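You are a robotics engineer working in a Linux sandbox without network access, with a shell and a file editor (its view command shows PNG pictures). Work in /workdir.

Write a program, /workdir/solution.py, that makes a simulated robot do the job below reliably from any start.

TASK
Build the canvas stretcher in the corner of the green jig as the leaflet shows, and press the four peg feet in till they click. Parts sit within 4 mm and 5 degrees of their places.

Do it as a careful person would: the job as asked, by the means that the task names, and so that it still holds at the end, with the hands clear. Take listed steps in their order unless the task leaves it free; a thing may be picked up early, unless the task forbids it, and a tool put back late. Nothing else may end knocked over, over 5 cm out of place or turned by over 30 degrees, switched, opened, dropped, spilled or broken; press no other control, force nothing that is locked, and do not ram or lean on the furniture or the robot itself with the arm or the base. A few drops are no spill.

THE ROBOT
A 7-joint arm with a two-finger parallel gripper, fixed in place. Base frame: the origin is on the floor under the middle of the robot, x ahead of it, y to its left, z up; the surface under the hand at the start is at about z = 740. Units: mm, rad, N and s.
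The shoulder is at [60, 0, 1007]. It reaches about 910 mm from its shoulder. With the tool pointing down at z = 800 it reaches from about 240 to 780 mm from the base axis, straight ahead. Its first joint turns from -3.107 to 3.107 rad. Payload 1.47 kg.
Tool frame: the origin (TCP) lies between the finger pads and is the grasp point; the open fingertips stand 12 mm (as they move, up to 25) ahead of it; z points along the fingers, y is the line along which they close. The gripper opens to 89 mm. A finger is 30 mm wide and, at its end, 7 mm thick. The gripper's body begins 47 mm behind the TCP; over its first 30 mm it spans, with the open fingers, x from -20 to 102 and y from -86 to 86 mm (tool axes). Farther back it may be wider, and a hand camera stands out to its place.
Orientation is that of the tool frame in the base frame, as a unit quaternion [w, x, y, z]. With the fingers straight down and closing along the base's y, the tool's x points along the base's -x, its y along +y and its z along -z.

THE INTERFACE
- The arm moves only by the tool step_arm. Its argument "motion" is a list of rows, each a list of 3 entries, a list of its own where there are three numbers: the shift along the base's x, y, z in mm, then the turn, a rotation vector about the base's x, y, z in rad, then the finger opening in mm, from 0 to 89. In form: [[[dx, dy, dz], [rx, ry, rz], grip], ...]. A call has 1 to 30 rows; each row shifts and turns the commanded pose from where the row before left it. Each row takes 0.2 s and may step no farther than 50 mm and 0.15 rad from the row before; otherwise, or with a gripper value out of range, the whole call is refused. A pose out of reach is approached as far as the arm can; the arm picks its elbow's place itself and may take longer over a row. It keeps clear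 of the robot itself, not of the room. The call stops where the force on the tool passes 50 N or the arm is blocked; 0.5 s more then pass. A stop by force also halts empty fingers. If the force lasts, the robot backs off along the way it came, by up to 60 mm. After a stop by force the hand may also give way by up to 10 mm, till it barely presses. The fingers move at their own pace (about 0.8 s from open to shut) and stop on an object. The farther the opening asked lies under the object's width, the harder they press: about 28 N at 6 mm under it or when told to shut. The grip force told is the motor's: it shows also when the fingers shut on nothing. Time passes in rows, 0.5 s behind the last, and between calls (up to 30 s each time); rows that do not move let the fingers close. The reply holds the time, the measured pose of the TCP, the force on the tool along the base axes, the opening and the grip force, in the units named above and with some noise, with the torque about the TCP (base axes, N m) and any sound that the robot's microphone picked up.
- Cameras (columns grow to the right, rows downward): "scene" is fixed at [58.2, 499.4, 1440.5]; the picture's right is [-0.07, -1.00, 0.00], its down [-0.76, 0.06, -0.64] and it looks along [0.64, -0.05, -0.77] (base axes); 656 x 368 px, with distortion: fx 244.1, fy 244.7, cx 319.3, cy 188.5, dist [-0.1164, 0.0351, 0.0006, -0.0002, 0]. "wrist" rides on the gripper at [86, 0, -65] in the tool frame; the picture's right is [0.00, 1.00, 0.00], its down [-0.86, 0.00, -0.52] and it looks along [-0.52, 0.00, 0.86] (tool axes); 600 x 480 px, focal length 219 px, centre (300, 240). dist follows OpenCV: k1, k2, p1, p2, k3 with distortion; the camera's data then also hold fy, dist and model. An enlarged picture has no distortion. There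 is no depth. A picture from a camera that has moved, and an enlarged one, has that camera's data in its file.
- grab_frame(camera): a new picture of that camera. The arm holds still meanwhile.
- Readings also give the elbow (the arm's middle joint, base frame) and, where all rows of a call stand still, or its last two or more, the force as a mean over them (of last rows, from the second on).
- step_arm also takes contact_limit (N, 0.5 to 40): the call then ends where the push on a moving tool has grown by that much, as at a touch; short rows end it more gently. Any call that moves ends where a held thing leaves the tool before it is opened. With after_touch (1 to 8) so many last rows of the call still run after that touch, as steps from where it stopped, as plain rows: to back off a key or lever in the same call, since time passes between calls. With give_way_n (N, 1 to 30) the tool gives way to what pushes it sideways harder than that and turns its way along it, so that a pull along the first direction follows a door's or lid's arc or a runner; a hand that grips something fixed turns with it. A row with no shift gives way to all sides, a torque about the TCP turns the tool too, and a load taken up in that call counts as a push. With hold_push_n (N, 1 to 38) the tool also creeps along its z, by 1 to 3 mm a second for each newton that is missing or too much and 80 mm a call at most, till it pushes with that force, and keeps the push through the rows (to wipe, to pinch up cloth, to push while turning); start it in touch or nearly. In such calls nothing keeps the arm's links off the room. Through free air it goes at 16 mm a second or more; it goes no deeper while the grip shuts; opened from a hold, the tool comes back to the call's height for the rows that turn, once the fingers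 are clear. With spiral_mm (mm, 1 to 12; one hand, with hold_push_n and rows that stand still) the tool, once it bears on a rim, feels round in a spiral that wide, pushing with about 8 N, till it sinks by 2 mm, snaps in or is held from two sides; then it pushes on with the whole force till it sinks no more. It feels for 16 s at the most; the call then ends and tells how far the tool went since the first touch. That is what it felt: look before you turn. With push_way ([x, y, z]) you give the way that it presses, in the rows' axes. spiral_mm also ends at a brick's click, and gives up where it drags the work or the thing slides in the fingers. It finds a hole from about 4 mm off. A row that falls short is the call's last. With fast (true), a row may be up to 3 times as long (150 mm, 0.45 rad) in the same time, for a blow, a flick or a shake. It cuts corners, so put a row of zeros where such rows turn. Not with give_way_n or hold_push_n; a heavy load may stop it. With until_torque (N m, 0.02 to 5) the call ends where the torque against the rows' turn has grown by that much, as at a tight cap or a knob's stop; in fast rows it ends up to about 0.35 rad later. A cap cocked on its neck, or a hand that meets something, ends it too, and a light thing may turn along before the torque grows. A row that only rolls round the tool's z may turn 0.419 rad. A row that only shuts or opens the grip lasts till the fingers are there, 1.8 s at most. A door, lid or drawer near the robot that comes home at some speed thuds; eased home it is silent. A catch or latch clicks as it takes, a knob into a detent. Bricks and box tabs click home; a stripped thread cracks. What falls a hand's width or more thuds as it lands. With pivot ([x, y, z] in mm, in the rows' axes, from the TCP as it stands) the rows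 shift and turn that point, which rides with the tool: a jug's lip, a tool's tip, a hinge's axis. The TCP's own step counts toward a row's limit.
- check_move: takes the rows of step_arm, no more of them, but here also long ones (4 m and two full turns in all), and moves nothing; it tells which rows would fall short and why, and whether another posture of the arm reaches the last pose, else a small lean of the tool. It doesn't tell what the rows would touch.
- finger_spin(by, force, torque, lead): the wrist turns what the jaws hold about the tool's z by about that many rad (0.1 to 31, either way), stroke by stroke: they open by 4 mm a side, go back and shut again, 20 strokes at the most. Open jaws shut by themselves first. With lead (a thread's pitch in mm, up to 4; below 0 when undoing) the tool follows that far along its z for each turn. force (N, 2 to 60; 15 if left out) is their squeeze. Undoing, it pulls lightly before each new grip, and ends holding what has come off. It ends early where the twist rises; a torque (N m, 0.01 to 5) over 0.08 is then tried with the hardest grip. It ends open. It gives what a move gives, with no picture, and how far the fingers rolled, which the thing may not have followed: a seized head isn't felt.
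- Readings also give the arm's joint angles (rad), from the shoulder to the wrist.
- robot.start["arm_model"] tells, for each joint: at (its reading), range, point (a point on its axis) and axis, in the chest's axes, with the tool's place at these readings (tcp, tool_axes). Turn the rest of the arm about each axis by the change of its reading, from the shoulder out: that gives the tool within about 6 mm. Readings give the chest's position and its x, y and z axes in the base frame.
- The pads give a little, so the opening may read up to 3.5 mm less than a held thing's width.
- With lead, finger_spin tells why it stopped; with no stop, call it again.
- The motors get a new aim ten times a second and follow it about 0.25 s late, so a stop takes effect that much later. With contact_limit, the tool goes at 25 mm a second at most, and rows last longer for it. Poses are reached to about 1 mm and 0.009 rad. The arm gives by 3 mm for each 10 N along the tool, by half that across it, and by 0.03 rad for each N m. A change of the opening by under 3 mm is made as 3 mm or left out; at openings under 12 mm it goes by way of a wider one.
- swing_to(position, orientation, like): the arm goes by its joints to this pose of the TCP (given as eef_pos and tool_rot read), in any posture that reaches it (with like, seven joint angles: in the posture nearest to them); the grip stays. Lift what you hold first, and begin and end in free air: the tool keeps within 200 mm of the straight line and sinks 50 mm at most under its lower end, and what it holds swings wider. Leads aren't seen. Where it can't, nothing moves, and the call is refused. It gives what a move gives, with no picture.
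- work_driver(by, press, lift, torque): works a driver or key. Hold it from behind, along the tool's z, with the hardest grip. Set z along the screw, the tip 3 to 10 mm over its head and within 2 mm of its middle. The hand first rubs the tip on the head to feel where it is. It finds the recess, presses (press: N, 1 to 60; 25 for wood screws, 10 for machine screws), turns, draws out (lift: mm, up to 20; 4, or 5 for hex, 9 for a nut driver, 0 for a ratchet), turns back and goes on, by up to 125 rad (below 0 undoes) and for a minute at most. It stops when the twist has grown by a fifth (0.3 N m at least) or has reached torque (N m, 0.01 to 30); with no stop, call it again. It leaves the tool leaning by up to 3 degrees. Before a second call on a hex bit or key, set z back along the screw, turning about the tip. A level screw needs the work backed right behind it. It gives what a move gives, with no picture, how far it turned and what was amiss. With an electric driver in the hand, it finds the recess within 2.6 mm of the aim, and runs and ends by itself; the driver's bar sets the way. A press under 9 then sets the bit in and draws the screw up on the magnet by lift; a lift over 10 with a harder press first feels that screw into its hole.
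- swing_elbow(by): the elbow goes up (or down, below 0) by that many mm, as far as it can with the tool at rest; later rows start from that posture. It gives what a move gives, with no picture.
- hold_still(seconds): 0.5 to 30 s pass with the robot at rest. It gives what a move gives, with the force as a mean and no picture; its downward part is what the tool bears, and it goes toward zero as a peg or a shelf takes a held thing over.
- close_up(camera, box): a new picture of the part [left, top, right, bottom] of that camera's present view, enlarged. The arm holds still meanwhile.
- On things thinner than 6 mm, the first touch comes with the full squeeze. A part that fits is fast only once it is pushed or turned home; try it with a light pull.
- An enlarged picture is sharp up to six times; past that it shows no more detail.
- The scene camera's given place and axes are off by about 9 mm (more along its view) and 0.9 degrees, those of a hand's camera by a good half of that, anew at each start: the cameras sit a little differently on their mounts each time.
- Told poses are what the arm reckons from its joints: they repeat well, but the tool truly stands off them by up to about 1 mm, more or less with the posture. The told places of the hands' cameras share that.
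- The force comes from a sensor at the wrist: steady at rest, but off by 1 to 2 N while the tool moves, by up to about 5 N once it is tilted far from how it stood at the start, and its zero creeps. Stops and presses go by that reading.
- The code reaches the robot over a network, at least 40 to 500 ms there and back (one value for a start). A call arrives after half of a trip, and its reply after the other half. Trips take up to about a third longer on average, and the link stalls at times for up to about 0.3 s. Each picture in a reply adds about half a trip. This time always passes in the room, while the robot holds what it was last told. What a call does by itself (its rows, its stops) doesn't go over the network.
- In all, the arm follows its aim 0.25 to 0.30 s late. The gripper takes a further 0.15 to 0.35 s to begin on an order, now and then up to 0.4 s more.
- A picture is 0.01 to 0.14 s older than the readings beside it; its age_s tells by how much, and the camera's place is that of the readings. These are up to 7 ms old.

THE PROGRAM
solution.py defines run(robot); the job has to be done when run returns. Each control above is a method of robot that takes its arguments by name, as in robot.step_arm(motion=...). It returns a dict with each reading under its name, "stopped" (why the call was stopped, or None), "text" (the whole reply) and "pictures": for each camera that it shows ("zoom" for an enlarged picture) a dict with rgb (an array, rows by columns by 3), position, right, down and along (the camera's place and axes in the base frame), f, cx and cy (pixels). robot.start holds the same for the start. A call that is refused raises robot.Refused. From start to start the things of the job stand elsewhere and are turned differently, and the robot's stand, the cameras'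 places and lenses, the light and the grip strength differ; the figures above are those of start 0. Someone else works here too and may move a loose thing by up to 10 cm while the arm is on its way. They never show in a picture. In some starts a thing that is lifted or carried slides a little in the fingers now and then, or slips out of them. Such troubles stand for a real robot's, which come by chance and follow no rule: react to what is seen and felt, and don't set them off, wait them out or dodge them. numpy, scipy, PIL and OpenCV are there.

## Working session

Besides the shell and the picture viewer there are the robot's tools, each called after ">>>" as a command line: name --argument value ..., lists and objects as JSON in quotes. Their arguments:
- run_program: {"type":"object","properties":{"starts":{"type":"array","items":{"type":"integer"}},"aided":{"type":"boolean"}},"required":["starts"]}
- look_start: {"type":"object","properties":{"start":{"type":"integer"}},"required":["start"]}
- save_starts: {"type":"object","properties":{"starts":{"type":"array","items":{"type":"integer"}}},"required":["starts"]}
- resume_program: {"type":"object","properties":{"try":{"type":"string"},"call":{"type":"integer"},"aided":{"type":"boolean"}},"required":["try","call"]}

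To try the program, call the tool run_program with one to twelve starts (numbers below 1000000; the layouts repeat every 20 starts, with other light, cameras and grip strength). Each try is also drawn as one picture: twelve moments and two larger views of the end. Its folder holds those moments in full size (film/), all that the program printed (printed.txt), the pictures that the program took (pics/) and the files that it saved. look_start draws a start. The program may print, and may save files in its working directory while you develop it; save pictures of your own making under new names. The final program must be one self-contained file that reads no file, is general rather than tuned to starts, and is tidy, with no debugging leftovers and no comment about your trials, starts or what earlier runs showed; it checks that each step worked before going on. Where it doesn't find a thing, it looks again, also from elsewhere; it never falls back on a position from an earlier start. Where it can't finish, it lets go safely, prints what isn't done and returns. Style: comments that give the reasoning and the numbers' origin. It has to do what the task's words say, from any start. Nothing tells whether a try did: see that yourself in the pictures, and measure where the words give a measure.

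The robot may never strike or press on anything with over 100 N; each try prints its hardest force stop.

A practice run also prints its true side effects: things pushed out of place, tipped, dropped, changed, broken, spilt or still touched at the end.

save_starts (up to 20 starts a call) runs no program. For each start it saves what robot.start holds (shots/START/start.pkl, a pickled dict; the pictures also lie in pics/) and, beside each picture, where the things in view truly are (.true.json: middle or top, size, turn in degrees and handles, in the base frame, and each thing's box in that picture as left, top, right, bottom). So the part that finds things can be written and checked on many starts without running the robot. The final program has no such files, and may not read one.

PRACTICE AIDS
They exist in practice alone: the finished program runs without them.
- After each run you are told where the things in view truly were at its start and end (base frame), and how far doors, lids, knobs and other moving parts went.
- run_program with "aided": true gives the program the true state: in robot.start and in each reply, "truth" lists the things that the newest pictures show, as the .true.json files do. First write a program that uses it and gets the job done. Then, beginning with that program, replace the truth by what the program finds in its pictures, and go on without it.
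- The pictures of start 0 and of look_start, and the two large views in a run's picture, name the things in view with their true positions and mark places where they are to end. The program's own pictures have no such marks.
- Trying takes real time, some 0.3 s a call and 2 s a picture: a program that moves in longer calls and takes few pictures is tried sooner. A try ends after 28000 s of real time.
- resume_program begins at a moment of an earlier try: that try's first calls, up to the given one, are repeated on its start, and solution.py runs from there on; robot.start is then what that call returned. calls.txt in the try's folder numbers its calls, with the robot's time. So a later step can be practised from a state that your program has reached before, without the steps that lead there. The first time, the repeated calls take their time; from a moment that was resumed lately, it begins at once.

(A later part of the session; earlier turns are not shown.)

```bash
cd /workdir && cat parts/7_job.py parts/dev_log.py parts/dev_run.py resume.sh tmp/lg.sh
```

```text
# ---------------------------------------------------------------------------------------------
# The job
# ---------------------------------------------------------------------------------------------

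# The first long bar's place on the jig, 1 mm off the short fence so that nothing rubs on that.
# Its y points out of its mortise, and its x to the left.
CORNER = level([JIG_FENCES[1][1] + LONG.half + 1.0, JIG_FENCES[0][2] - LONG.width / 2, THICK / 2], np.pi)
HALF_DEPTH = LONG.width / 2 + SHORT.half_body       # from a long bar's middle line to the frame's
PEG_HEIGHT = PEG_SEAT - PEG_HEAD                    # of a peg that is home, over the frame
HARDEST_PRESS = 45.0        # N: the most that a push fit takes, and under the 50 N at which the arm stops


class Member:
    """One of the frame's bars. Its place is in the first bar's frame.

    Its berth is where it is set down, from its place along the jig's axes: 10 mm short of its joints.
    """

    def __init__(self, name, kind, place, berth):
        self.name, self.kind, self.place, self.berth = name, kind, place, np.array([*berth, 0])
        self.begin(None)

    def begin(self, bar):
        self.bar, self.home, self.slides = bar, False, 0
        self.grips = []                 # the grip that it was last slid with
        self.bias = Pose([0, 0, 0])     # where the arm feels the bar, from where the camera sees it


class Foot:
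    """One of the frame's corners, at one end of a long bar, and the peg in it."""

    def __init__(self, name, member, end):
        self.name, self.member, self.end = name, member, end
        self.peg, self.home, self.presses = None, False, 0

    @property
    def hole(self):
        return self.member.bar.pose([self.end * LONG.hole, 0, THICK / 2])


class Job(Handler):
    """The leaflet's steps."""

    def __init__(self, robot):
        super().__init__(robot)
        self.members = [Member("first long bar", LONG, Pose([0, 0, 0]), (5, -22)),
                        Member("left short bar", SHORT, level([LONG.hole, HALF_DEPTH, 0], np.pi / 2), (5, -44)),
                        Member("right short bar", SHORT, level([-LONG.hole, HALF_DEPTH, 0], np.pi / 2), (0, -44)),
                        Member("cross brace", BRACE, level([0, HALF_DEPTH, 0], np.pi / 2), (0, -22)),
                        Member("second long bar", LONG, level([0, 2 * HALF_DEPTH, 0], np.pi), (0, -44))]
        # The far pegs go in first, so that the hand need not reach over the near ones.
        first, second = self.members[0], self.members[-1]
        self.feet = [Foot("far left peg", first, 1), Foot("far right peg", first, -1),
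                     Foot("near left peg", second, -1), Foot("near right peg", second, 1)]
        self.ready = False

    def work(self, mishaps=20):
        """Does the job. After a mishap it frees the hand, looks at everything anew and goes on."""
        for left in range(mishaps, -1, -1):
            try:
                self.free_hand()
                if not self.ready:
                    self.set_up()
                    self.ready = True
                self.survey()
                self.check_frame()
                for _ in range(60):     # the job takes some 25 steps
                    if not self.next_step():
                        break
                return
            except Trouble as trouble:
                if not left:
                    raise
                print(f"Looking again: {trouble}.")

    def undone(self):
        return [step.name for step in self.members + self.feet if not step.home]

    def next_step(self):
        """Does the first thing that is not yet as the leaflet shows. Returns False if nothing is left to do."""
        member = next((member for member in self.members if not member.home), None)
        foot = next((foot for foot in self.feet if not foot.home and foot.presses < 3), None)
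        if member:
            if self.clear_jig(but=None if member.bar else member.kind.name):
                return True
            self.slide(member) if member.bar else self.bring(member)
        elif foot:
            self.press(foot) if foot.peg else self.plant(foot)
        return bool(member or foot)

    def clear_jig(self, but):
        """Takes a part that has strayed on to the jig back to a board. Returns True if it has moved one."""
        for part in self.loose:
            if part.name != but and gap(part.boxes(), boxes(self.jig, [(-132, 140, -130, 122, 0, 60)])) < 0:
                self.inspect(part)
                if self.put_aside(part, on_jig=False):
                    return True
        return False

    def fetch(self, name, grips_for, goals, sink=0.0):
        """Carries a loose part to over one of the goals, and returns that goal.

        A part that lies awkwardly is only laid down better, and None is returned.
        """
        def plan_for(part):
            return not stands(part) and self.choose_grip(part, grips_for(part), goals, sink=sink)

        def serves(part, place):
            before, part.pose = part.pose, place
            plan, part.pose = plan_for(part), before
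            return plan

        parts = sorted((part for part in self.loose if part.name == name), key=lambda part: length(part.pose.p - self.jig.p))
        for part in parts:
            self.inspect(part)
            plan = plan_for(part)
            if plan:
                grip, posture, goal = plan
                self.pick_up(part, grip, posture)
                self.carry(goal)
                return goal
            if self.put_aside(part, on_jig=True, serves=None if stands(part) else partial(serves, part)):
                return None
        raise Trouble(f"there is no way to take a {name}" if parts else f"no {name} is to be seen")

    # ----- the frame

    def place_of(self, member):
        first = self.members[0]
        return self.jig @ CORNER if member is first else first.bar.pose @ member.place

    def check_frame(self):
        """Measures the work, and marks which bars are home."""
        lost = self.measure_work()
        if lost:
            # A bar that is gone has to be fetched anew. A closed frame cannot have lost one.
            for member in self.members[self.built.index(lost[0]):] * (not any(foot.peg for foot in self.feet)):
                if member.bar:
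                    self.built.remove(member.bar)
                    member.begin(None)
            raise Trouble(f"the {lost[0].name} is not to be seen on the jig")
        for member in (member for member in self.members if member.bar):
            ends = np.outer((-1, 1), X) * (member.kind.hole or member.kind.half)
            right, far, _ = ((member.bar.pose(ends) - self.place_of(member)(ends)) @ self.jig.R).T
            # The second long bar shuts the joints of the bars between, and hides their ends.
            shut_in = member.kind is not LONG and self.members[-1].bar
            miss = max(np.abs(right).max(), 0 if shut_in else -far.min())
            # A peg's point finds its way through holes 2 mm apart. What is home is not moved for a trifle.
            member.home = miss < (1.6 if member.home else 0.9) + 0.2 * max(member.slides - 4, 0)

    def bring(self, member):
        """Fetches a bar and sets it down in its berth."""
        berth, about = self.place_of(member).moved(self.jig.R @ member.berth), level([0, 0, 0], np.pi)
        goal = self.fetch(member.kind.name, bar_grips, [berth] if member.kind is LONG else [berth, berth @ about])
        if goal:
            bar = self.held[0]
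            self.measure_held_bar()
            self.set_down(goal)
            bar.pose = level([*bar.pose.p[:2], berth.p[2]], bearing(bar.pose.x if goal is berth else -bar.pose.x))
            self.loose.remove(bar)
            self.built.append(bar)
            member.begin(bar)
            self.check_frame()

    def slide(self, member):
        """Takes a bar on the jig by its upper part, lines it up with its place and slides it home."""
        arm, bar, place, inward = self.arm, member.bar, self.place_of(member), self.jig.y
        if member.slides > 11:
            raise Trouble(f"the {member.name} will not go home")
        grips = [grip for grip in bar_grips(bar, depths=(7.5,)) if grip.opening == grip.width + 24]
        plan = self.choose_grip(bar, grips + member.grips, [place], carried=False)
        member.slides += 1
        if not plan:
            raise NoWay(f"there is no room to take hold of the {member.name}")
        grip, posture, _ = plan
        member.grips = [Grip(grip.hold, grip.width, grip.opening, cost=-1)]     # the bias holds for this grip
        # A bar with tenons is first only set straight, clear of the fence, to learn the bias.
        rehearsal = member.kind is not LONG and member.slides == 1
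        if rehearsal:
            place = place.moved(2 * self.jig.x + ((bar.pose.p - place.p) @ inward) * inward)
        start, end = (pose @ member.bias @ grip.hold for pose in (bar.pose, place))
        lined_up = end.moved(((start.p - end.p) @ inward) * inward)
        # Shutting the fingers draws the bar to their middle, by up to 6 mm, more finely than the arm could nudge it.
        taken = lined_up.moved(((start.p - lined_up.p) @ bar.pose.x) * bar.pose.x)
        taken = start.towards(taken, 6 / max(length(taken.p - start.p) + 40 * length(turn_between(start.R, taken.R)), 6))
        arm.grip(grip.opening)
        self.travel(taken.moved(HOVER * Z), arm.solve(taken.moved(HOVER * Z), posture))
        self.lower_round(bar, taken.moved(-5 * inward))
        arm.arrive(taken, inward, 2.5)
        self.close_on(bar, grip.width)
        # The bar just skims the plate: the arm's error of half a millimetre downward would feel like a touch.
        height = arm.pose.p[2] + 0.6
        self._slide_held(lined_up.at_height(height), end.at_height(height), push=not rehearsal)
        felt = arm.pose @ grip.hold.inverse()
        bar.pose = level([*felt.p[:2], place.p[2]], bearing(felt.x)) @ member.bias.inverse()
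        arm.grip(grip.opening)
        arm.shift(HOVER * Z, step=15)
        self.check_frame()
        turn = wrap(bearing(felt.x) - bearing(bar.pose.x))
        member.bias = level([0, np.clip(bar.pose.local(felt.p)[1], -3, 3), 0], np.clip(turn, -0.02, 0.02))

    def _slide_held(self, lined_up, end, push):
        """Slides along the jig till the end is reached or, with a push, felt. A touch on the way ends it."""
        arm, inward = self.arm, self.jig.y
        way = (end.p - lined_up.p) @ inward
        off = length((lined_up.p - arm.aim.p)[:2]) + 100 * length(turn_between(arm.aim.R, lined_up.R))
        if off > 0.8 and arm.move(lined_up, step=1.5, touch=TOUCH):
            return
        if way > 12:
            if arm.move(lined_up.moved(3 * inward), step=1, touch=TOUCH):
                return
            arm.true_up(inward, Z)
            if arm.move(lined_up.moved(7 * inward), step=1, touch=TOUCH):
                return
        if way > 5 and arm.move(end.moved(-3.5 * inward), step=1.8, touch=TOUCH):
            return
        if push:
            arm.move(end.moved(2.5 * inward), step=0.4, touch=TOUCH)

    # ----- the pegs

    def plant(self, foot):
        """Fetches a peg and stands it in a corner's hole."""
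        pin_down = [self.jig.R @ rot(angle * DEG * Z) @ rot(np.pi / 2 * Y) for angle in range(0, 360, 30)]
        goals = [Pose(foot.hole + (PEG_POINT + 1) * Z, R) for R in pin_down]
        if not self.fetch(Peg.name, lambda _: planting_grips(), goals, sink=9.0):
            return
        arm, peg = self.arm, self.held[0]
        # The pin's point finds the hole from 2 mm off; after a miss a ring of that radius is tried.
        for aside in [0 * X] + [2.2 * rot(angle * DEG * Z) @ X for angle in (0, 180, 60, 240, 120, 300)]:
            at_rim = self._aim_peg(foot.hole).moved(aside)
            arm.arrive(at_rim.moved(4 * Z), -Z)
            # The pads meet the frame when the pin is 8 mm in; let go, the peg sinks on by itself.
            arm.move(at_rim.moved(-9 * Z), step=0.7, touch=TOUCH - 0.5)
            if at_rim.p[2] - arm.pose.p[2] > 3.5:
                self.let_go()
                self.loose.remove(peg)
                self.built.append(peg)
                foot.peg = peg
                return
        raise Trouble(f"the {foot.name} does not find its hole")

    def _aim_peg(self, hole):
        """The tool's pose that puts the held peg upright with its point on a hole, from a picture of both."""
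        arm, peg = self.arm, self.held[0]
        for _ in range(3):
            # From this height the hole shows between the fingers, under the peg.
            arm.shift((hole[2] + 62 - (arm.aim @ self.held[1]).p[2]) * Z, step=15)
            peg.pose = arm.pose @ self.held[1]
            shot = self.shoot(np.vstack([corners(peg.boxes()), hole + 12 * np.array([X, -X, Y, -Y])]))
            mark, fitted = fit_held_peg(shot, peg)
            if mark < 0.6:
                raise Trouble("the peg has shifted in the fingers")
            inside_hand = arm.pose.inverse() @ fitted.pose
            self.held = peg, inside_hand
            share, seen = fit_hole(shot, hole, fitted.boxes())
            R = rot(np.cross(fitted.pose.x, -Z)) @ arm.pose.R
            at_rim = Pose((seen if share > 0.6 else hole) - R @ inside_hand([PEG_POINT, 0, 0]), R)
            over = at_rim.moved((62 - PEG_POINT) * Z)
            if share > 0.6 and length(over.p - arm.pose.p) < 6 and length(turn_between(arm.pose.R, R)) < 5 * DEG:
                return at_rim
            arm.move(over, step=15)
        raise Trouble("the hole is not to be seen under the peg")

    def press(self, foot):
        """Presses a peg home with the shut fingertips, a few newtons at a time, till it clicks."""
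        arm, hole = self.arm, foot.hole
        arm.grip(0)
        overs = [Pose(hole + (PEG_HEIGHT + 25 + tip(0)) * Z, aimed(heading * DEG)) for heading in range(0, 360, 30)]
        over = min(overs, key=lambda pose: arm.strain(self.posture_for(pose)) + self.crowding(pose.moved(-25 * Z), 0, foot.peg)
                   + 0.1 * length(turn_between(arm.aim.R, pose.R)))
        self.travel(over)
        if not arm.shift(-30 * Z, step=1, touch=TOUCH - 0.5):
            self.built.remove(foot.peg)
            foot.peg = None
            raise Trouble(f"the {foot.name} does not stand in its hole")
        foot.presses += 1
        unloaded = arm.force
        for _ in range(45):
            push = arm.force - unloaded
            if foot.home or push[2] > HARDEST_PRESS or arm.pose.p[2] < over.p[2] - 30:
                break
            # The arm bends outward under the load; giving way to the side keeps the push straight.
            arm.shift(np.r_[np.clip(0.25 * push[:2], -1.5, 1.5), -2.0 if push[2] < HARDEST_PRESS - 9 else -1.0])
            foot.home = any(sound in str(arm.reply.get("heard")) for sound in ("snap", "click"))
        arm.move(over, step=15)
        arm.grip(OPEN)
        foot.peg.pose = along_axis(hole + PEG_SEAT * Z, -Z)
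        self.check_frame()


def run(robot):
    job = Job(robot)
    try:
        job.work()
    except Trouble as trouble:
        print(f"Giving up: {trouble}.")
        with suppress(Trouble):
            job.free_hand()
    print("Not done: " + ", ".join(job.undone()) + "." if job.undone() else "The stretcher is built and its four pegs have clicked in.")


# ---- development only
import os, pickle, time as _time
class LogRobot:
    def __init__(s, robot):
        s._r = robot; s.start = robot.start; s.Refused = robot.Refused; s.n = 0; s.shots = []; s.f = open('log.txt', 'w')
    def note(s, *a):
        print(*a, file=s.f, flush=True)
    def __getattr__(s, name):
        fn = getattr(s._r, name)
        def call(**k):
            try:
                r = fn(**k)
            except s.Refused as e:
                s.note('REFUSED', name, e); raise
            s.n += 1
            if name == 'step_arm':
                m = k['motion']; d = np.sum([x[0] for x in m], 0); w = np.sum([x[1] for x in m], 0)
                arg = 'n%d d%s w%.2f g%.0f %s' % (len(m), np.round(d, 1), np.linalg.norm(w), m[-1][2], {a: b for a, b in k.items() if a != 'motion'} or '')
            else:
                arg = '' if name in ('check_move', 'swing_to') else k
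            if name == 'check_move':
                if 'would fall short' in r: s.note(s.n, name, r['text'][:160])
            elif name in ('grab_frame', 'close_up'):
                s.note(s.n, name, arg)
            else:
                extra = {a: b for a, b in r.items() if a not in ('text', 'time', 'eef_pos', 'tool_rot', 'wrist_force', 'wrist_torque', 'width', 'grip_force', 'joint angles', 'elbow', 'chest position', 'chest axes', 'pictures', 'mean force', 'truth', 'stopped', 'stops so far') and not a.startswith('joints allow')}
                s.note(s.n, '%.0fs' % r['time'], name, arg, '->', r['eef_pos'], 'F', r['wrist_force'], 'w', r['width'], 'q', np.round(r['joint angles'], 1) if name == 'swing_to' else '', extra or '', ('TOUCH' if 'as was asked' in r['stopped'] else r['stopped'][:70]) if r['stopped'] else '')
            return r
        return call
_shot0 = Bench._shot
def _shot(self, picture):
    s = _shot0(self, picture)
    self.robot.shots.append(dict(n=self.robot.n, pic={k: v for k, v in picture.items() if k != 'rgb'}, hand=s.hand, mount=self.mount.copy(), tool=(self.arm.pose.p, self.arm.pose.R), width=self.arm.width,
                                 jig=None if self.jig is None else (self.jig.p, self.jig.R), png=cv2.imencode('.png', picture['rgb'])[1].tobytes()))
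    return s
Bench._shot = _shot
def dump(robot):
    pickle.dump(robot.shots, open('shots.pkl', 'wb'))
import io as _io
class _P(pickle.Pickler):
    def persistent_id(s, o):
        if isinstance(o, BarKind): return ('kind', o.name)
        if isinstance(o, type) and globals().get(o.__name__) is o and o is not Rotation and o is not partial: return ('class', o.__name__)
        if isinstance(o, Edges):
            for k in (LONG, SHORT, BRACE):
                for a in ('flat', 'on_edge'):
                    if getattr(k, a) is o: return ('edges', k.name, a)
class _U(pickle.Unpickler):
    def persistent_load(s, t):
        K = {k.name: k for k in (LONG, SHORT, BRACE)}
        return K[t[1]] if t[0] == 'kind' else globals()[t[1]] if t[0] == 'class' else getattr(K[t[1]], t[2])
def checkpoint(self, what=''):
    self.robot.hold_still(seconds=0.5)
    st = {k: v for k, v in self.__dict__.items() if k not in ('robot', 'arm')}
    st['_aim'], st['_opening'], st['_n'] = self.arm.aim, self.arm.opening, self.robot.n
    st['_model'] = {k: self.robot.start[k] for k in ('arm_model', 'chest position')}
    with open('state_%d.pkl' % self.robot.n, 'wb') as f: _P(f).dump(st)
    self.robot.note('## CHECKPOINT', self.robot.n, what)
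def restore(robot, blob):
    import base64
    st = _U(_io.BytesIO(base64.b64decode(blob))).load()
    robot.start = {**st.pop('_model'), **robot.start}
    b = Job(robot); b.arm.aim, b.arm.opening, robot.n = st.pop('_aim'), st.pop('_opening'), st.pop('_n')
    b.__dict__.update(st)
    return b
def _where(b, p):
    return '%s%s/%d%s' % (p.name[:5], b.jig.local(p.pose.p).round(1).tolist(), round(wrap(bearing(p.pose.x) - bearing(b.jig.x)) / DEG), ' STANDS' if stands(p) else '')
def _hook(cls, name, after=None, before=None):
    f = getattr(cls, name)
    def g(self, *a, **k):
        if before: self.robot.note('##', name, before(self, *a, **k))
        t = _time.process_time()
        try: r = f(self, *a, **k)
        except Trouble as e:
            if not getattr(e, 'noted', 0): e.noted = 1; self.robot.note('## TROUBLE in', name, e)
            raise
        if after: self.robot.note('##', name, after(self, r, *a, **k), '(%.0fs)' % (_time.process_time() - t) if _time.process_time() - t > 8 else '')
        return r
    setattr(cls, name, g)
def _misses(b):
    out = []
    for m in b.members:
        if m.bar:
            ends = np.outer((-1, 1), X) * (m.kind.hole or m.kind.half)
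            e = ((m.bar.pose(ends) - b.place_of(m)(ends)) @ b.jig.R)[:, :2]
            out.append('%s%s' % ('*' if m.home else '', ','.join('%.1f' % v for v in e.T.ravel())))
    return ' | '.join(out) + '  jig %s %.2f' % (b.jig.p[:2].round(1), bearing(b.jig.x) / DEG)
_hook(Job, 'set_up', lambda b, r: '%s %.2f mount %s' % (b.jig.p.round(1), bearing(b.jig.x) / DEG, b.mount.round(1)))
_hook(Job, 'survey', lambda b, r: ' '.join(_where(b, p) for p in b.loose))
_hook(Job, 'inspect', lambda b, r, p: _where(b, p))
_hook(Job, 'check_frame', lambda b, r: _misses(b))
_hook(Job, 'pick_up', before=lambda b, p, g, q: '%s w%d/%d cost %.1f hold %s lean %.0f' % (_where(b, p), g.width, g.opening, g.cost, g.hold.p.round(), np.degrees(np.arccos(min(1, -(p.pose @ g.hold).z[2])))))
_hook(Job, 'measure_held_bar', lambda b, r: '%s %s' % (b.held[1].p.round(1), b.held[1].x.round(3)), lambda b: '%s %s' % (b.held[1].p.round(1), b.held[1].x.round(3)))
_hook(Job, 'slide', lambda b, r, m: 'bias %.2f %.2f' % (m.bias.p[1], bearing(m.bias.x) / DEG), lambda b, m: m.name)
_hook(Job, '_aim_peg', lambda b, r, h: 'in hand %s %s hole off %s' % (b.held[1].p.round(1), b.held[1].x.round(2), ((r @ b.held[1])([PEG_POINT, 0, 0]) - h).round(1)))
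for _n in ('put_aside', 'carry', 'set_down', 'press', 'plant', 'bring'): _hook(Job, _n, before=lambda b, *a, **k: getattr(a[0], 'name', ''))
_next = Job.next_step
def _next_step(self):
    checkpoint(self)
    return _next(self)
Job.next_step = _next_step
_run = run
def run(robot):
    robot = LogRobot(robot)
    try:
        _run(robot)
    finally:
        dump(robot); print('calls', robot.n)
#!/bin/bash
# resume.sh RUN CALL 'python statements using b'   -> builds solution.py that restores a checkpoint
cd /workdir; d=$(ls -d runs/$1*)
{ echo "BLOB = '$(base64 -w0 $d/state_$2.pkl)'"
  echo "def run(robot):"; echo "    robot = LogRobot(robot)"; echo "    b = restore(robot, BLOB)"; echo "    try:"
  echo "$3" | sed 's/^/        /'; echo "    finally:"; echo "        dump(robot)"; } > tmp/dev_resume.py
./build.sh parts/dev_log.py tmp/dev_resume.py
#!/bin/bash
# lg.sh RUN from to
awk -v a=$2 -v b=$3 '{n=$1+0} n>0{on=(n>=a&&n<=b)} on' /workdir/runs/$1*/log.txt | grep -v -E 'CHECKPOINT|hold_still' | sed -E "s/step_arm //; s/\{'contact_limit': ([0-9.]+)\}/c\1/; s/ q +/ /; s/\{'stopped in row ([0-9]+)'.*\}/r\1/; s/  +/ /g; s/w0.00 //; s/ [0-9]+s / /; s/\{'camera': 'wrist', //" | cut -c1-${4:-150}
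```

```bash
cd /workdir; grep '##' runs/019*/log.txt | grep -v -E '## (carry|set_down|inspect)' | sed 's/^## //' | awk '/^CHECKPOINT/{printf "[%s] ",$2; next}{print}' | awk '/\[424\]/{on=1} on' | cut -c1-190
```

```text
[424] plant far left peg
pick_up peg f[262.4, 157.7, -9.4]/149 w19/41 cost 0.0 hold [-6.  0. 21.] lean 23
_aim_peg in hand [ 1.3 -0.2 19.6] [-0.93 -0.01  0.36] hole off [-0.  -0.1  0. ] 
_aim_peg in hand [ 1.  0. 20.] [-0.94 -0.01  0.35] hole off [-0.5 -0.7 -0. ] 
_aim_peg in hand [ 1.7 -0.1 19.4] [-0.93 -0.01  0.36] hole off [ 0.  -0.2  0. ] 
_aim_peg in hand [ 1.4 -0.2 19.5] [-0.93 -0.    0.36] hole off [ 0.  -0.2 -0. ] 
_aim_peg in hand [ 2.  -0.6 19.7] [-0.93 -0.    0.36] hole off [ 0.1 -0.2  0. ] 
_aim_peg in hand [ 1.4 -0.3 19.4] [-0.93 -0.01  0.36] hole off [ 0.  -0.1  0. ] 
_aim_peg in hand [ 1.2 -0.1 20.2] [-0.93 -0.01  0.36] hole off [ 0.2 -0.2  0. ] 
TROUBLE in plant the far left peg does not find its hole
survey peg f[340.5, 162.8, -12.3]/-177 peg f[366.5, -163.4, -13.1]/-137 peg f[-113.5, 104.4, 32.2]/104 STANDS peg f[378.9, -45.3, -5.5]/-83 
check_frame *0.3,0.3,-0.3,-0.5 | *-0.2,-0.7,-0.3,-0.3 | *0.0,-0.8,-0.1,-0.1 | *-0.2,-0.8,0.2,0.2 | *-0.9,-0.9,-0.3,0.5  jig [419.6 364.7] -45.07 
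[500] plant far left peg
put_aside peg foot
pick_up peg f[-113.4, 104.5, 32.1]/5 w19/41 cost 2.4 hold [-20.  -0.  19.] lean 30
TROUBLE in pick_up row 6 (row 6: the arm is stretched; short by 2.0 mm and 0.052 rad)
survey peg f[339.8, 161.9, -10.3]/-174 peg f[366.3, -162.1, -11.3]/-135 peg f[-113.5, 104.5, 32.5]/30 STANDS peg f[379.2, -45.1, -6.0]/-83 
check_frame *0.2,0.2,-0.3,-0.5 | *-0.2,-0.7,-0.3,-0.3 | *0.0,-0.9,-0.1,-0.1 | *-0.3,-0.9,0.3,0.3 | *-0.9,-0.9,0.0,0.5  jig [419.8 364.6] -45.03 
[533] plant far left peg
put_aside peg foot
pick_up peg f[-113.6, 104.7, 32.2]/-3 w19/41 cost 2.4 hold [-20.  -0.  19.] lean 30
TROUBLE in pick_up row 7 (row 7: the arm is stretched; short by 2.0 mm and 0.07 rad)
survey peg f[-113.5, 104.6, 32.0]/8 STANDS peg f[340.5, 161.8, -10.5]/-177 peg f[366.1, -162.7, -10.4]/-135 peg f[378.6, -45.1, -3.3]/-81 
check_frame *0.2,0.2,-0.4,-0.5 | *-0.2,-0.7,-0.2,-0.2 | *0.1,-0.9,-0.1,-0.1 | *-0.3,-0.9,0.3,0.3 | *-0.9,-0.9,-0.0,0.5  jig [419.5 364.8] -45.04 
[563] plant far left peg
put_aside peg foot
pick_up peg f[-113.0, 104.5, 33.0]/-56 w19/41 cost 2.4 hold [-20.  -0.  19.] lean 30
[585] plant far left peg
pick_up peg f[-234.5, -50.0, -4.8]/5 w19/41 cost 0.0 hold [-6.  0. 21.] lean 24
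_aim_peg in hand [ 0.5 -0.5 20.7] [-0.93 -0.01  0.37] hole off [ 0.3  0.2 -0. ] 
[612] press far left peg
check_frame -0.3,-0.2,-0.5,-2.1 | *-0.1,-1.2,1.3,1.3 | *0.6,-1.3,0.1,0.0 | *0.3,-1.2,1.1,1.1 | *-1.4,-1.4,0.3,0.4  jig [419.4 364.7] -45.04 
[631] slide first long bar
check_frame *-0.5,-0.5,-0.3,-0.8 | *0.0,-0.2,0.1,0.1 | *0.8,-0.4,-0.1,-0.1 | *0.4,-0.3,0.4,0.4 | *-0.4,-0.4,-0.9,0.2  jig [420.  364.5] -45.10 
slide bias -0.64 -0.07 
[647] plant far right peg
put_aside peg foot
pick_up peg f[339.9, 162.3, -10.5]/-178 w38/60 cost 1.9 hold [ 6.  5. 18.] lean 15
[672] plant far right peg
pick_up peg f[289.8, 62.7, -4.2]/179 w19/41 cost 0.0 hold [-6.  0. 21.] lean 23
_aim_peg in hand [ 1.3 -0.9 21.6] [-0.93  0.02  0.36] hole off [-0.1 -0.6  0. ] 
_aim_peg in hand [ 1.  -0.8 22.2] [-0.93  0.01  0.36] hole off [-0.2 -0.5  0. ] 
_aim_peg in hand [ 1.3 -0.8 21.4] [-0.93  0.01  0.37] hole off [-0.2 -0.7  0. ] 
_aim_peg in hand [ 1.2 -0.8 21.4] [-0.93  0.01  0.38] hole off [-0.3 -0.8  0. ] 
_aim_peg in hand [ 2.2 -0.3 21.9] [-0.93  0.01  0.38] hole off [-0.1 -0.2  0. ] 
_aim_peg in hand [ 1.7 -0.7 21.3] [-0.92  0.    0.39] hole off [-0.  -0.6  0. ] 
_aim_peg in hand [ 1.8 -0.6 21.6] [-0.93  0.01  0.37] hole off [-0.1 -0.5  0. ] 
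TROUBLE in plant the far right peg does not find its hole
survey peg f[47.5, 45.2, 9.4]/-90 peg f[366.5, -162.3, -11.4]/-137 peg f[378.8, -39.2, -4.3]/-84 
check_frame *-0.4,-0.4,-0.5,-0.9 | *-0.1,-0.1,0.1,0.1 | *0.7,-0.3,0.1,0.1 | *0.3,-0.3,0.5,0.5 | *-0.4,-0.4,-0.8,0.4  jig [420.  364.5] -45.07 
[752] plant far right peg
pick_up peg f[47.7, 45.6, 10.0]/-90 w19/41 cost 0.0 hold [-6.  0. 21.] lean 23
_aim_peg in hand [ 1.7 -0.6 20. ] [-0.94  0.01  0.35] hole off [ 0.2 -0.4  0. ] 
_aim_peg in hand [ 2.3 -0.5 20. ] [-0.94  0.01  0.35] hole off [ 0.2 -0.8  0. ] 
_aim_peg in hand [ 2.2 -0.7 20.1] [-0.94  0.01  0.35] hole off [ 0.3 -0.9  0. ] 
_aim_peg in hand [ 3.3 -0.6 18.8] [-0.93  0.    0.36] hole off [ 0.3 -0.8  0. ] 
_aim_peg in hand [ 2.1 -0.7 20.2] [-0.94  0.01  0.34] hole off [ 0.3 -0.7  0. ] 
_aim_peg in hand [ 2.6 -0.6 19.6] [-0.94  0.    0.35] hole off [ 0.2 -0.9  0. ] 
_aim_peg in hand [ 2.7 -1.  18.9] [-0.93  0.    0.37] hole off [-0.1 -0.4  0. ] 
TROUBLE in plant the far right peg does not find its hole
survey peg f[64.2, 113.1, 27.8]/-7 peg f[366.9, -161.9, -11.8]/-135 peg f[379.8, -39.5, -6.0]/-84 
check_frame *-0.2,-0.2,-0.7,-0.8 | *-0.3,-0.1,0.1,0.1 | *0.7,-0.2,0.3,0.3 | *0.2,-0.2,0.6,0.6 | *-0.3,-0.3,-1.0,0.5  jig [420.4 364.6] -45.09 
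[829] plant far right peg
pick_up peg f[64.2, 113.0, 27.7]/-7 w19/41 cost 0.0 hold [-6.  0. 21.] lean 24
_aim_peg in hand [ 1.7 -0.6 20.1] [-0.9  -0.    0.43] hole off [ 0.1 -0.1  0. ] 
[853] press far right peg
check_frame *-0.3,-0.3,-1.3,-0.6 | *-0.2,0.6,-0.2,-0.2 | *0.6,0.6,0.9,0.9 | *0.2,0.4,0.8,0.8 | *0.4,0.4,-1.1,0.7  jig [420.2 364.8] -45.04 
[871] plant near left peg
put_aside peg foot
pick_up peg f[378.8, -40.0, -4.4]/-82 w38/48 cost 2.3 hold [ 6. 12. 17.] lean 0
[896] plant near left peg
pick_up peg f[304.7, -40.4, -4.6]/89 w19/33 cost 0.4 hold [-6.  0. 21.] lean 24
_aim_peg in hand [ 1.2 -0.1 20.4] [-0.92  0.01  0.38] hole off [-0.1  0.1  0. ] 
[922] press near left peg
check_frame *-0.3,-0.3,-1.2,-1.4 | *-0.1,-0.1,0.6,0.6 | *0.6,-0.0,0.8,0.8 | *0.2,-0.3,1.1,1.1 | *0.0,0.0,-1.4,-0.2  jig [419.7 364.6] -45.07 
[939] plant near right peg
pick_up peg f[366.7, -161.4, -11.0]/-135 w19/41 cost 0.0 hold [-6.  0. 21.] lean 24
_aim_peg in hand [ 2.5 -0.5 21.7] [-0.91 -0.    0.42] hole off [ 0.9 -0.4  0. ] 
_aim_peg in hand [ 2.3 -0.4 21.9] [-0.91 -0.    0.42] hole off [ 0.9 -0.3  0. ] 
_aim_peg in hand [ 2.6 -0.1 22.2] [-0.89  0.    0.46] hole off [ 0.9 -0.1  0. ] 
_aim_peg in hand [ 2.7 -0.1 21.6] [-0.89  0.    0.46] hole off [ 1.2 -0.1  0. ] 
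_aim_peg in hand [ 2.8 -0.2 21.7] [-0.89  0.    0.45] hole off [ 1.  -0.3 -0. ] 
_aim_peg in hand [ 2.9 -0.2 22. ] [-0.89  0.    0.45] hole off [ 1.1 -0.3  0. ] 
_aim_peg in hand [ 3.1 -0.1 22. ] [-0.89  0.    0.45] hole off [ 1.1 -0.   0. ] 
TROUBLE in plant the near right peg does not find its hole
survey peg f[47.5, -0.0, 8.5]/90 
check_frame *-0.3,-0.3,-1.3,-1.3 | *-0.1,-0.1,0.5,0.5 | *0.6,0.0,0.8,0.8 | *0.2,-0.1,1.1,1.1 | 0.1,0.1,-1.6,0.2  jig [420.  364.9] -45.05 
[1021] put_aside peg foot
pick_up peg f[47.5, -0.6, 9.7]/90 w19/41 cost 0.0 hold [ 1.  0. 18.] lean 0
[1044] slide second long bar
check_frame *-0.4,-0.4,-0.4,-0.5 | *-0.3,-0.0,-0.3,-0.3 | *0.4,0.4,-0.1,-0.1 | *0.0,0.0,0.2,0.2 | *-0.2,-0.2,0.6,0.8  jig [420.  364.7] -45.06 
slide bias 0.31 -0.05 
[1061] plant near right peg
pick_up peg f[264.4, 4.9, -4.6]/89 w19/41 cost 0.0 hold [-6.  0. 21.] lean 23
_aim_peg in hand [ 4.  -0.  20.4] [-0.92  0.    0.4 ] hole off [ 0.6 -0.3  0. ] 
[1089] press near right peg
check_frame *-0.4,-0.4,-0.5,-0.4 | *-0.3,-0.0,-0.3,-0.3 | *0.6,0.5,0.0,0.0 | *0.1,0.1,0.3,0.3 | *0.1,0.1,0.1,-1.0  jig [420.2 364.5] -45.01 
[1107] 
```

```bash
cd /workdir && tmp/lg.sh 019 436 480 170 | grep -v '^##' ; echo ...;  tmp/lg.sh 019 600 631 170 | grep -v '^##'
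```

```text
436 close_up 'box': [244, 180, 344, 260]}
437 n4 d[ -0.4 1.2 -10.5] w0.04 g41 -> [718.1, 284.4, 806.7] F [-0.7, -0.3, 0.4] w 41.1 
438 n4 d[ 0.1 0.5 -3. ] g41 -> [718.2, 284.9, 802.8] F [-0.8, -0.3, 0.4] w 41.1 
439 n10 d[ 0. 0. -28.] g41 c4.0 -> [718.5, 285.1, 775.2] F [-0.6, -0.1, 0.2] w 41.1 
440 n14 d[ 0. 0. -8.] g41 c2.5 -> [718.4, 285.0, 768.7] F [-0.4, -0.2, 0.9] w 41.1 r13 TOUCH
441 n1 d[0. 0. 0.] g0 -> [718.5, 285.0, 770.0] F [-1.4, -0.6, 3.0] w 18.7 
443 n26 d[-324.1 239.8 55.4] w1.82 g0 -> [394.2, 524.9, 824.3] F [-1.2, 2.0, 0.7] w 18.7 
444 n2 d[ 0. 0. 23.] g0 -> [393.9, 524.5, 847.4] F [-1.0, 1.9, 0.7] w 18.7 
445 close_up 'box': [234, 256, 351, 350]}
446 n5 d[ 0.5 -0.5 -31.1] w0.02 g0 -> [395.3, 524.6, 816.1] F [-1.2, 2.2, 0.8] w 18.7 
447 n4 d[-0.7 -0.3 -3. ] g0 -> [394.1, 524.5, 813.1] F [-1.4, 2.1, 0.9] w 18.7 
448 n19 d[ 0. 0. -13.] g0 c2.5 -> [394.7, 524.2, 807.1] F [-0.8, 2.2, 0.9] w 18.7 r12 TOUCH
449 n3 d[ 0. 0. 39.4] g0 -> [394.0, 524.2, 846.3] F [-1.2, 2.1, 0.8] w 18.7 
450 close_up 'box': [233, 257, 351, 352]}
451 n5 d[ 1.5 -0.2 -30.3] w0.01 g0 -> [395.7, 524.0, 816.1] F [-1.0, 2.2, 0.8] w 18.7 
452 n4 d[ 0.4 0.1 -3. ] g0 -> [395.6, 523.7, 812.6] F [-1.1, 2.1, 0.9] w 18.7 
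453 n19 d[ 0. 0. -13.] g0 c2.5 -> [395.3, 524.1, 806.7] F [-1.4, 2.4, 0.9] w 18.7 r12 TOUCH
454 n3 d[ 0. 0. 40.] g0 -> [395.6, 523.7, 846.7] F [-1.4, 2.0, 0.7] w 18.7 
455 close_up 'box': [231, 257, 354, 356]}
456 n5 d[ -3.6 0.2 -31.1] w0.02 g0 -> [392.6, 524.0, 816.2] F [-1.3, 2.2, 0.8] w 18.7 
457 n4 d[-0. 0.3 -3. ] g0 -> [392.7, 524.7, 812.5] F [-1.2, 2.4, 1.0] w 18.7 
458 n19 d[ 0. 0. -13.] g0 c2.5 -> [392.9, 524.5, 808.7] F [-0.9, 2.2, 1.8] w 18.7 r9 TOUCH
459 n3 d[ 0. 0. 37.4] g0 -> [392.2, 523.9, 846.3] F [-1.0, 2.2, 0.8] w 18.7 
460 close_up 'box': [235, 257, 350, 349]}
461 n5 d[ 3.3 1.8 -30.3] w0.01 g0 -> [395.6, 526.4, 815.5] F [-0.9, 1.9, 1.0] w 18.7 
462 n4 d[ 0.3 -0.3 -3. ] g0 -> [395.4, 525.5, 812.2] F [-1.3, 2.3, 0.5] w 18.7 
463 n19 d[ 0. 0. -13.] g0 c2.5 -> [395.9, 526.3, 808.5] F [-1.0, 2.2, 1.7] w 18.7 r10 TOUCH
464 n3 d[ 0. 0. 37.8] g0 -> [395.7, 525.5, 846.0] F [-1.3, 2.1, 0.9] w 18.7 
465 close_up 'box': [232, 257, 353, 354]}
466 n5 d[ -2.6 -4.1 -31. ] g0 -> [393.3, 521.7, 815.3] F [-1.2, 2.1, 1.1] w 18.7 
467 n4 d[-0.1 0.3 -3. ] g0 -> [393.4, 522.4, 811.9] F [-1.1, 2.3, 0.9] w 18.7 
468 n19 d[ 0. 0. -13.] g0 c2.5 -> [393.8, 522.7, 808.5] F [-1.3, 2.2, 1.7] w 18.7 r9 TOUCH
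469 n3 d[ 0. 0. 37.3] g0 -> [393.1, 521.4, 845.7] F [-1.1, 2.0, 0.7] w 18.7 
470 close_up 'box': [232, 256, 351, 351]}
471 n5 d[ 0.5 4.1 -30. ] g0 -> [393.7, 526.4, 815.6] F [-1.2, 2.2, 0.8] w 18.7 
472 n4 d[-0. -0.3 -3. ] g0 -> [393.5, 525.5, 812.5] F [-1.3, 2.1, 1.0] w 18.7 
473 n19 d[ 0. 0. -13.] g0 c2.5 -> [393.7, 525.9, 808.5] F [-1.3, 2.1, 1.7] w 18.7 r10 TOUCH
474 n3 d[ 0. 0. 37.8] g0 -> [393.5, 526.3, 846.4] F [-1.0, 2.2, 1.0] w 18.7 
475 close_up 'box': [234, 257, 351, 351]}
476 n5 d[ 1.8 -3.6 -30. ] g0 -> [395.5, 522.2, 816.1] F [-1.1, 1.9, 1.1] w 18.7 
477 n4 d[-0. 0.2 -3. ] g0 -> [395.4, 522.2, 812.6] F [-1.2, 2.3, 0.9] w 18.7 
478 n19 d[ 0. 0. -13.] g0 c2.5 -> [395.0, 522.9, 807.6] F [-1.4, 2.2, 1.2] w 18.7 r11 TOUCH
479 n1 d[0. 0. 0.] g0 -> [395.2, 522.8, 807.8] F [-1.4, 2.0, 1.1] w 18.7 
480 n23 d[ 0. 0. -67.] g0 c3.0 -> [395.8, 523.1, 801.9] F [-1.3, 2.2, 1.6] w 18.7 r4 TOUCH
...
600 n14 d[ 0. 0. -8.] g41 c2.5 -> [214.9, 499.4, 774.6] F [0.0, 0.4, 3.2] w 41.1 r12 TOUCH
601 n1 d[0. 0. 0.] g0 -> [214.6, 499.6, 775.5] F [-0.4, 0.2, 2.8] w 18.7 
603 n30 d[135.8 7.8 57.1] w2.25 g0 -> [351.4, 506.8, 832.0] F [-0.9, 1.0, 1.5] w 18.7 
604 n8 d[43.6 17.8 -7.2] w0.78 g0 -> [394.4, 524.6, 824.3] F [-1.3, 1.8, 0.7] w 18.7 
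605 n2 d[ 0. 0. 23.] g0 -> [394.0, 524.2, 847.3] F [-0.8, 1.7, 1.1] w 18.7 
606 close_up 'box': [234, 256, 351, 350]}
607 n5 d[ 0.9 -0.3 -30.2] w0.01 g0 -> [394.8, 524.2, 817.2] F [-1.1, 1.8, 0.9] w 18.7 
608 n4 d[-0.3 -0.2 -3. ] g0 -> [394.6, 524.0, 814.0] F [-1.0, 1.8, 1.0] w 18.7 
609 n19 d[ 0. 0. -13.] g0 c2.5 -> [394.5, 524.3, 802.2] F [-1.0, 1.9, 1.8] w 18.7 r19 TOUCH
610 n1 d[0. 0. 0.] g33 -> [394.4, 524.3, 802.1] F [-1.2, 1.9, 1.0] w 32.3 
611 n3 d[ 0. 0. 45.] g33 -> [394.8, 523.1, 846.9] F [-1.1, 1.9, 0.9] w 32.3 
613 n1 d[0. 0. 0.] g0 -> [394.5, 523.6, 846.8] F [-1.0, 1.7, 0.9] w 0.0 
614 n3 d[ 0. 0. 93.4] g0 -> [394.5, 523.6, 940.1] F [-0.8, 1.8, 0.8] w 0.0 
615 swing_to -> [414.1, 518.9, 941.2] F [-0.2, -0.2, 0.1] w 0.0 [1. 0.6 0. 1.3 0. 1.2 1. ] 
616 n3 d[ -1.1 0.2 -86. ] g0 -> [411.9, 519.3, 854.8] F [0.0, -0.5, 0.1] w 0.0 
617 n30 d[ 0. 0. -30.] g0 c2.5 -> [411.5, 519.5, 830.4] F [-0.1, 0.1, 1.4] w 0.0 r26 TOUCH
618 n1 d[ 0. 0. -2.] g0 -> [411.6, 519.7, 830.3] F [-0.4, -0.3, 3.5] w 0.0 
619 n1 d[-0.1 -0.1 -2. ] g0 -> [411.9, 520.0, 830.2] F [-1.1, -0.9, 6.1] w 0.0 
620 n1 d[-0.2 -0.2 -2. ] g0 -> [412.1, 520.1, 830.1] F [-1.9, -1.8, 8.7] w 0.0 
621 n1 d[-0.4 -0.5 -2. ] g0 -> [411.9, 519.9, 830.0] F [-1.4, -1.7, 11.1] w 0.0 
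622 n1 d[-0.3 -0.5 -2. ] g0 -> [411.9, 520.1, 830.0] F [-2.0, -2.7, 13.6] w 0.0 
623 n1 d[-0.5 -0.7 -2. ] g0 -> [411.9, 520.0, 829.9] F [-2.5, -2.4, 16.1] w 0.0 
624 n1 d[-0.6 -0.6 -2. ] g0 -> [411.7, 519.6, 829.8] F [-1.2, -1.5, 16.7] w 0.0 
625 n1 d[-0.3 -0.4 -2. ] g0 -> [411.6, 520.0, 829.7] F [-1.6, -2.0, 19.3] w 0.0 
626 n1 d[-0.4 -0.5 -2. ] g0 -> [411.7, 519.5, 829.0] F [-2.4, -3.3, 21.4] w 0.0 {'heard': 'snap'} 
627 n3 d[ 2.8 3.5 42.8] g0 -> [411.8, 519.6, 855.2] F [0.0, -0.2, 0.2] w 0.0 
628 n1 d[0. 0. 0.] g89 -> [411.9, 519.4, 855.0] F [0.0, -0.2, 0.0] w 88.4 
629 swing_to -> [382.0, 326.0, 986.6] F [-0.2, 0.0, 0.5] w 88.4 [ 0.7 -0.2 0. 2.2 0. 0.9 -0. ] 
630 close_up 'box': [140, 21, 450, 269]}
```

```bash
cd /workdir && tmp/lg.sh 019 685 1107 170 | grep -E -B1 'c2.5' | grep -E 'g0 ' | grep -v -E 'n30|n14' | cut -c1-120 | awk 'NR%1==0' | head -70
```

```text
694 n4 d[-0.6 -0.6 -3. ] g0 -> [574.2, 342.7, 813.4] F [-1.5, -0.2, 0.7] w 18.7 
695 n19 d[ 0. 0. -13.] g0 c2.5 -> [574.2, 343.0, 806.7] F [-1.6, 0.0, 1.1] w 18.7 r13 TOUCH
699 n4 d[ 0.3 0.1 -3. ] g0 -> [576.7, 342.6, 814.5] F [-1.7, -0.2, 0.9] w 18.7 
700 n19 d[ 0. 0. -13.] g0 c2.5 -> [576.5, 342.6, 807.6] F [-1.7, -0.2, 1.7] w 18.7 r14 TOUCH
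704 n4 d[ 0. 0.8 -3. ] g0 -> [571.9, 343.9, 813.5] F [-1.7, -0.1, 0.8] w 18.7 
705 n19 d[ 0. 0. -13.] g0 c2.5 -> [572.7, 343.6, 807.8] F [-1.6, -0.1, 1.2] w 18.7 r11 TOUCH
709 n4 d[ 0.3 -0.3 -3. ] g0 -> [576.4, 344.5, 813.1] F [-1.7, -0.2, 0.8] w 18.7 
710 n19 d[ 0. 0. -13.] g0 c2.5 -> [576.1, 344.4, 807.7] F [-1.9, -0.1, 1.1] w 18.7 r12 TOUCH
714 n4 d[-0.3 0.8 -3. ] g0 -> [573.4, 341.7, 813.5] F [-1.9, -0.4, 0.7] w 18.7 
715 n19 d[ 0. 0. -13.] g0 c2.5 -> [573.3, 341.8, 808.3] F [-1.4, -0.1, 1.4] w 18.7 r11 TOUCH
719 n4 d[ 0.1 -0.5 -3. ] g0 -> [573.4, 346.2, 813.4] F [-1.6, -0.4, 0.5] w 18.7 
720 n19 d[ 0. 0. -13.] g0 c2.5 -> [574.0, 345.3, 807.2] F [-1.4, -0.7, 1.1] w 18.7 r13 TOUCH
724 n4 d[ 0.3 0. -3. ] w0.01 g0 -> [575.9, 341.3, 813.7] F [-1.8, -0.3, 0.6] w 18.7 
725 n19 d[ 0. 0. -13.] g0 c2.5 -> [576.2, 341.2, 807.9] F [-1.6, -0.2, 1.6] w 18.7 r12 TOUCH
773 n4 d[ 1. -1.1 -3. ] w0.01 g0 -> [575.2, 344.1, 812.1] F [-1.4, -0.3, 0.5] w 18.7 
774 n19 d[ 0. 0. -13.] g0 c2.5 -> [574.5, 344.1, 805.5] F [-1.3, 0.3, 1.3] w 18.7 r14 TOUCH
778 n4 d[-0.5 0.6 -3. ] g0 -> [576.4, 344.6, 811.6] F [-1.9, -0.3, 0.9] w 18.7 
779 n19 d[ 0. 0. -13.] g0 c2.5 -> [576.8, 344.1, 806.8] F [-1.5, -0.2, 1.6] w 18.7 r11 TOUCH
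783 n4 d[-0.3 0.1 -3. ] g0 -> [573.0, 343.9, 811.8] F [-1.4, -0.1, 0.8] w 18.7 
784 n19 d[ 0. 0. -13.] g0 c2.5 -> [572.7, 343.9, 806.7] F [-1.4, -0.2, 1.5] w 18.7 r10 TOUCH
788 n4 d[-0.2 0.2 -3. ] g0 -> [575.8, 346.7, 811.3] F [-1.6, -0.4, 0.6] w 18.7 
789 n19 d[ 0. 0. -13.] g0 c2.5 -> [575.8, 346.3, 806.8] F [-1.6, -0.4, 1.3] w 18.7 r9 TOUCH
793 n4 d[ 0.3 -0. -3. ] g0 -> [574.6, 342.4, 811.6] F [-1.6, 0.0, 0.6] w 18.7 
794 n19 d[ 0. 0. -13.] g0 c2.5 -> [574.1, 342.6, 806.9] F [-1.5, -0.4, 1.5] w 18.7 r11 TOUCH
798 n4 d[ 0.1 0.3 -3. ] g0 -> [573.4, 345.9, 810.6] F [-1.6, -0.1, 0.4] w 18.7 
799 n19 d[ 0. 0. -13.] g0 c2.5 -> [573.8, 345.7, 805.9] F [-1.6, -0.5, 0.7] w 18.7 r11 TOUCH
803 n4 d[ 0.3 -0.1 -3. ] g0 -> [576.4, 343.8, 811.5] F [-1.4, -0.4, 0.6] w 18.7 
804 n19 d[ 0. 0. -13.] g0 c2.5 -> [576.5, 343.8, 807.1] F [-1.5, -0.2, 1.3] w 18.7 r10 TOUCH
849 n4 d[-0.1 -0.5 -3. ] g0 -> [574.4, 345.8, 813.8] F [-1.7, -0.3, 0.7] w 18.4 
850 n19 d[ 0. 0. -13.] g0 c2.5 -> [574.7, 345.4, 802.5] F [-1.8, -0.5, 1.3] w 18.4 r19 TOUCH
857 n3 d[ -0.1 -0.4 -85.5] g0 -> [569.4, 362.9, 855.0] F [0.1, -0.2, 0.2] w 0.0 
918 n4 d[ 0. -0.3 -3. ] w0.01 g0 -> [278.3, 412.6, 813.1] F [-0.5, 2.0, -0.1] w 18.7 
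919 n19 d[ 0. 0. -13.] g0 c2.5 -> [278.7, 412.5, 802.4] F [-0.5, 1.8, 0.7] w 18.7 r19 TOUCH
926 n1 d[ 0.2 0.2 -35.2] g0 -> [292.6, 399.1, 854.6] F [0.2, -0.3, 0.1] w 0.0 
962 n4 d[-0.2 0.7 -3. ] w0.01 g0 -> [463.9, 229.1, 813.3] F [-1.2, -0.8, -0.2] w 18.4 
963 n19 d[ 0. 0. -13.] g0 c2.5 -> [464.0, 228.9, 807.8] F [-1.2, -0.6, 0.4] w 18.4 r11 TOUCH
967 n4 d[ 0.5 -0.5 -3. ] g0 -> [465.6, 228.6, 814.0] F [-1.2, -0.8, 0.1] w 18.4 
968 n19 d[ 0. 0. -13.] g0 c2.5 -> [466.1, 228.7, 809.0] F [-1.3, -0.4, 0.5] w 18.4 r10 TOUCH
972 n4 d[-0.4 -0.3 -3. ] w0.01 g0 -> [461.1, 228.5, 814.7] F [-1.1, -0.8, -0.1] w 18.4 
973 n19 d[ 0. 0. -13.] g0 c2.5 -> [461.2, 227.8, 809.7] F [-1.2, -0.5, 0.4] w 18.4 r10 TOUCH
977 n4 d[ 0.3 0.2 -3. ] g0 -> [464.4, 230.1, 814.3] F [-1.4, -0.6, -0.3] w 18.4 
978 n19 d[ 0. 0. -13.] g0 c2.5 -> [464.4, 229.9, 809.8] F [-1.5, -0.3, 0.2] w 18.4 r10 TOUCH
982 n4 d[-0.3 -0. -3. ] g0 -> [461.9, 226.1, 814.1] F [-1.1, -0.9, -0.3] w 18.4 
983 n19 d[ 0. 0. -13.] g0 c2.5 -> [462.2, 226.2, 809.7] F [-1.2, -0.7, 0.1] w 18.4 r10 TOUCH
987 n4 d[-0.1 -0.2 -3. ] g0 -> [462.9, 229.3, 814.3] F [-1.3, -0.4, -0.2] w 18.4 
988 n19 d[ 0. 0. -13.] g0 c2.5 -> [462.7, 229.1, 808.6] F [-0.9, -0.6, 0.0] w 18.4 r10 TOUCH
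992 n4 d[ 0.3 0.1 -3. ] w0.01 g0 -> [464.7, 225.9, 814.6] F [-1.4, -0.5, -0.3] w 18.4 
993 n19 d[ 0. 0. -13.] g0 c2.5 -> [464.8, 226.0, 809.5] F [-1.5, -0.5, 0.5] w 18.4 r9 TOUCH
1085 n4 d[-0.9 -0. -3. ] g0 -> [464.1, 230.1, 811.5] F [-1.4, -0.6, -0.1] w 18.7 
1086 n19 d[ 0. 0. -13.] g0 c2.5 -> [464.0, 230.3, 802.4] F [-1.7, -0.6, 0.5] w 18.7 r16 TOUCH
1093 n1 d[ 0.2 -0.9 -35.2] g0 -> [449.7, 244.0, 855.7] F [-0.4, 0.0, 0.5] w 0.0 
```

```bash
cd /workdir && ls runs/019*/ | head -20; ls runs/019*/pics | wc -l; head -5 runs/019*/calls.txt; awk '{print $2,$3}' runs/019*/log.txt | grep -o -E 'step_arm|swing_to|close_up|grab_frame|check_move|hold_still' | sort | uniq -c; ls -la --time-style=full-iso runs/019*/state_*.pkl | awk '{print $7,$9}' | sort | sed 's/\..* runs.*state_/ /' | tr '\n' ' '; tmp/lg.sh 019 500 516 200
```

```text
calls.txt
film
film.png
log.txt
pics
printed.txt
shots.pkl
solution.py
state_1021.pkl
state_1044.pkl
state_1061.pkl
state_1089.pkl
state_1107.pkl
state_121.pkl
state_136.pkl
state_153.pkl
state_171.pkl
state_209.pkl
state_232.pkl
state_257.pkl
392
1 0.8 s step_arm
2 4.7 s swing_to
3 4.8 s grab_frame
4 5.3 s check_move
5 7.8 s step_arm
    190 close_up
      4 grab_frame
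     39 hold_still
    679 step_arm
     91 swing_to
00:05:49 53.pkl 00:06:18 78.pkl 00:06:44 98.pkl 00:07:10 121.pkl 00:07:21 136.pkl 00:07:38 153.pkl 00:07:58 171.pkl 00:08:47 209.pkl 00:09:22 232.pkl 00:09:46 257.pkl 00:09:57 272.pkl 00:10:18 290.pkl 00:10:43 316.pkl 00:10:54 331.pkl 00:11:15 349.pkl 00:11:48 373.pkl 00:12:07 391.pkl 00:12:26 409.pkl 00:12:41 424.pkl 00:14:11 500.pkl 00:14:56 533.pkl 00:15:45 563.pkl 00:16:23 585.pkl 00:17:01 612.pkl 00:17:25 631.pkl 00:17:41 647.pkl 00:19:08 672.pkl 00:21:16 752.pkl 00:23:06 829.pkl 00:23:40 853.pkl 00:24:04 871.pkl 00:24:37 896.pkl 00:25:10 922.pkl 00:25:29 939.pkl 00:27:23 1021.pkl 00:27:49 1044.pkl 00:28:07 1061.pkl 00:28:45 1089.pkl 00:29:06 1107.pkl ## plant far left peg
502 n4 d[ 29.3 91.3 -107.6] g89 -> [411.5, 417.6, 879.7] F [-0.4, 0.0, 0.7] w 88.7 
503 close_up 'box': [125, 99, 238, 190]}
505 n4 d[-98.9 99.1 0. ] g89 -> [313.4, 516.3, 880.1] F [-0.6, -0.1, 0.6] w 88.7 
506 close_up 'box': [347, 103, 456, 190]}
## inspect peg f[-113.4, 104.5, 32.1]/5 
## put_aside peg foot
## pick_up peg f[-113.4, 104.5, 32.1]/5 w19/41 cost 2.4 hold [-20. -0. 19.] lean 30
507 n1 d[0. 0. 0.] g41 -> [312.3, 517.4, 879.1] F [-0.3, 0.0, 0.6] w 41.1 
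509 n13 d[115.4 -9.3 -20.6] w1.62 g41 -> [428.5, 508.3, 858.5] F [-0.3, -0.7, 0.1] w 41.1 
510 close_up 'box': [247, 179, 347, 259]}
511 n9 d[ 4.5 12.4 -10.4] w0.70 g41 -> [431.7, 519.3, 851.3] F [-0.4, -0.4, -0.9] w 41.1 {'out of reach, approached as far as the arm can': 'row 6 (row 6: the arm is stretched; short by 2.0 mm and 0.0
## TROUBLE in pick_up row 6 (row 6: the arm is stretched; short by 2.0 mm and 0.052 rad)
512 n1 d[0. 0. 0.] g41 -> [431.9, 518.9, 851.9] F [-0.3, -0.4, -0.5] w 41.1 
513 n1 d[0. 0. 0.] g89 -> [431.9, 519.0, 851.9] F [-0.4, -0.4, -0.6] w 88.7 
514 swing_to -> [573.8, 219.5, 980.4] F [0.0, 0.7, 0.4] w 88.7 [ 0.6 0.2 -0. 1.9 -0.6 1. 1.6] 
515 close_up 'box': [98, 5, 522, 344]}
```

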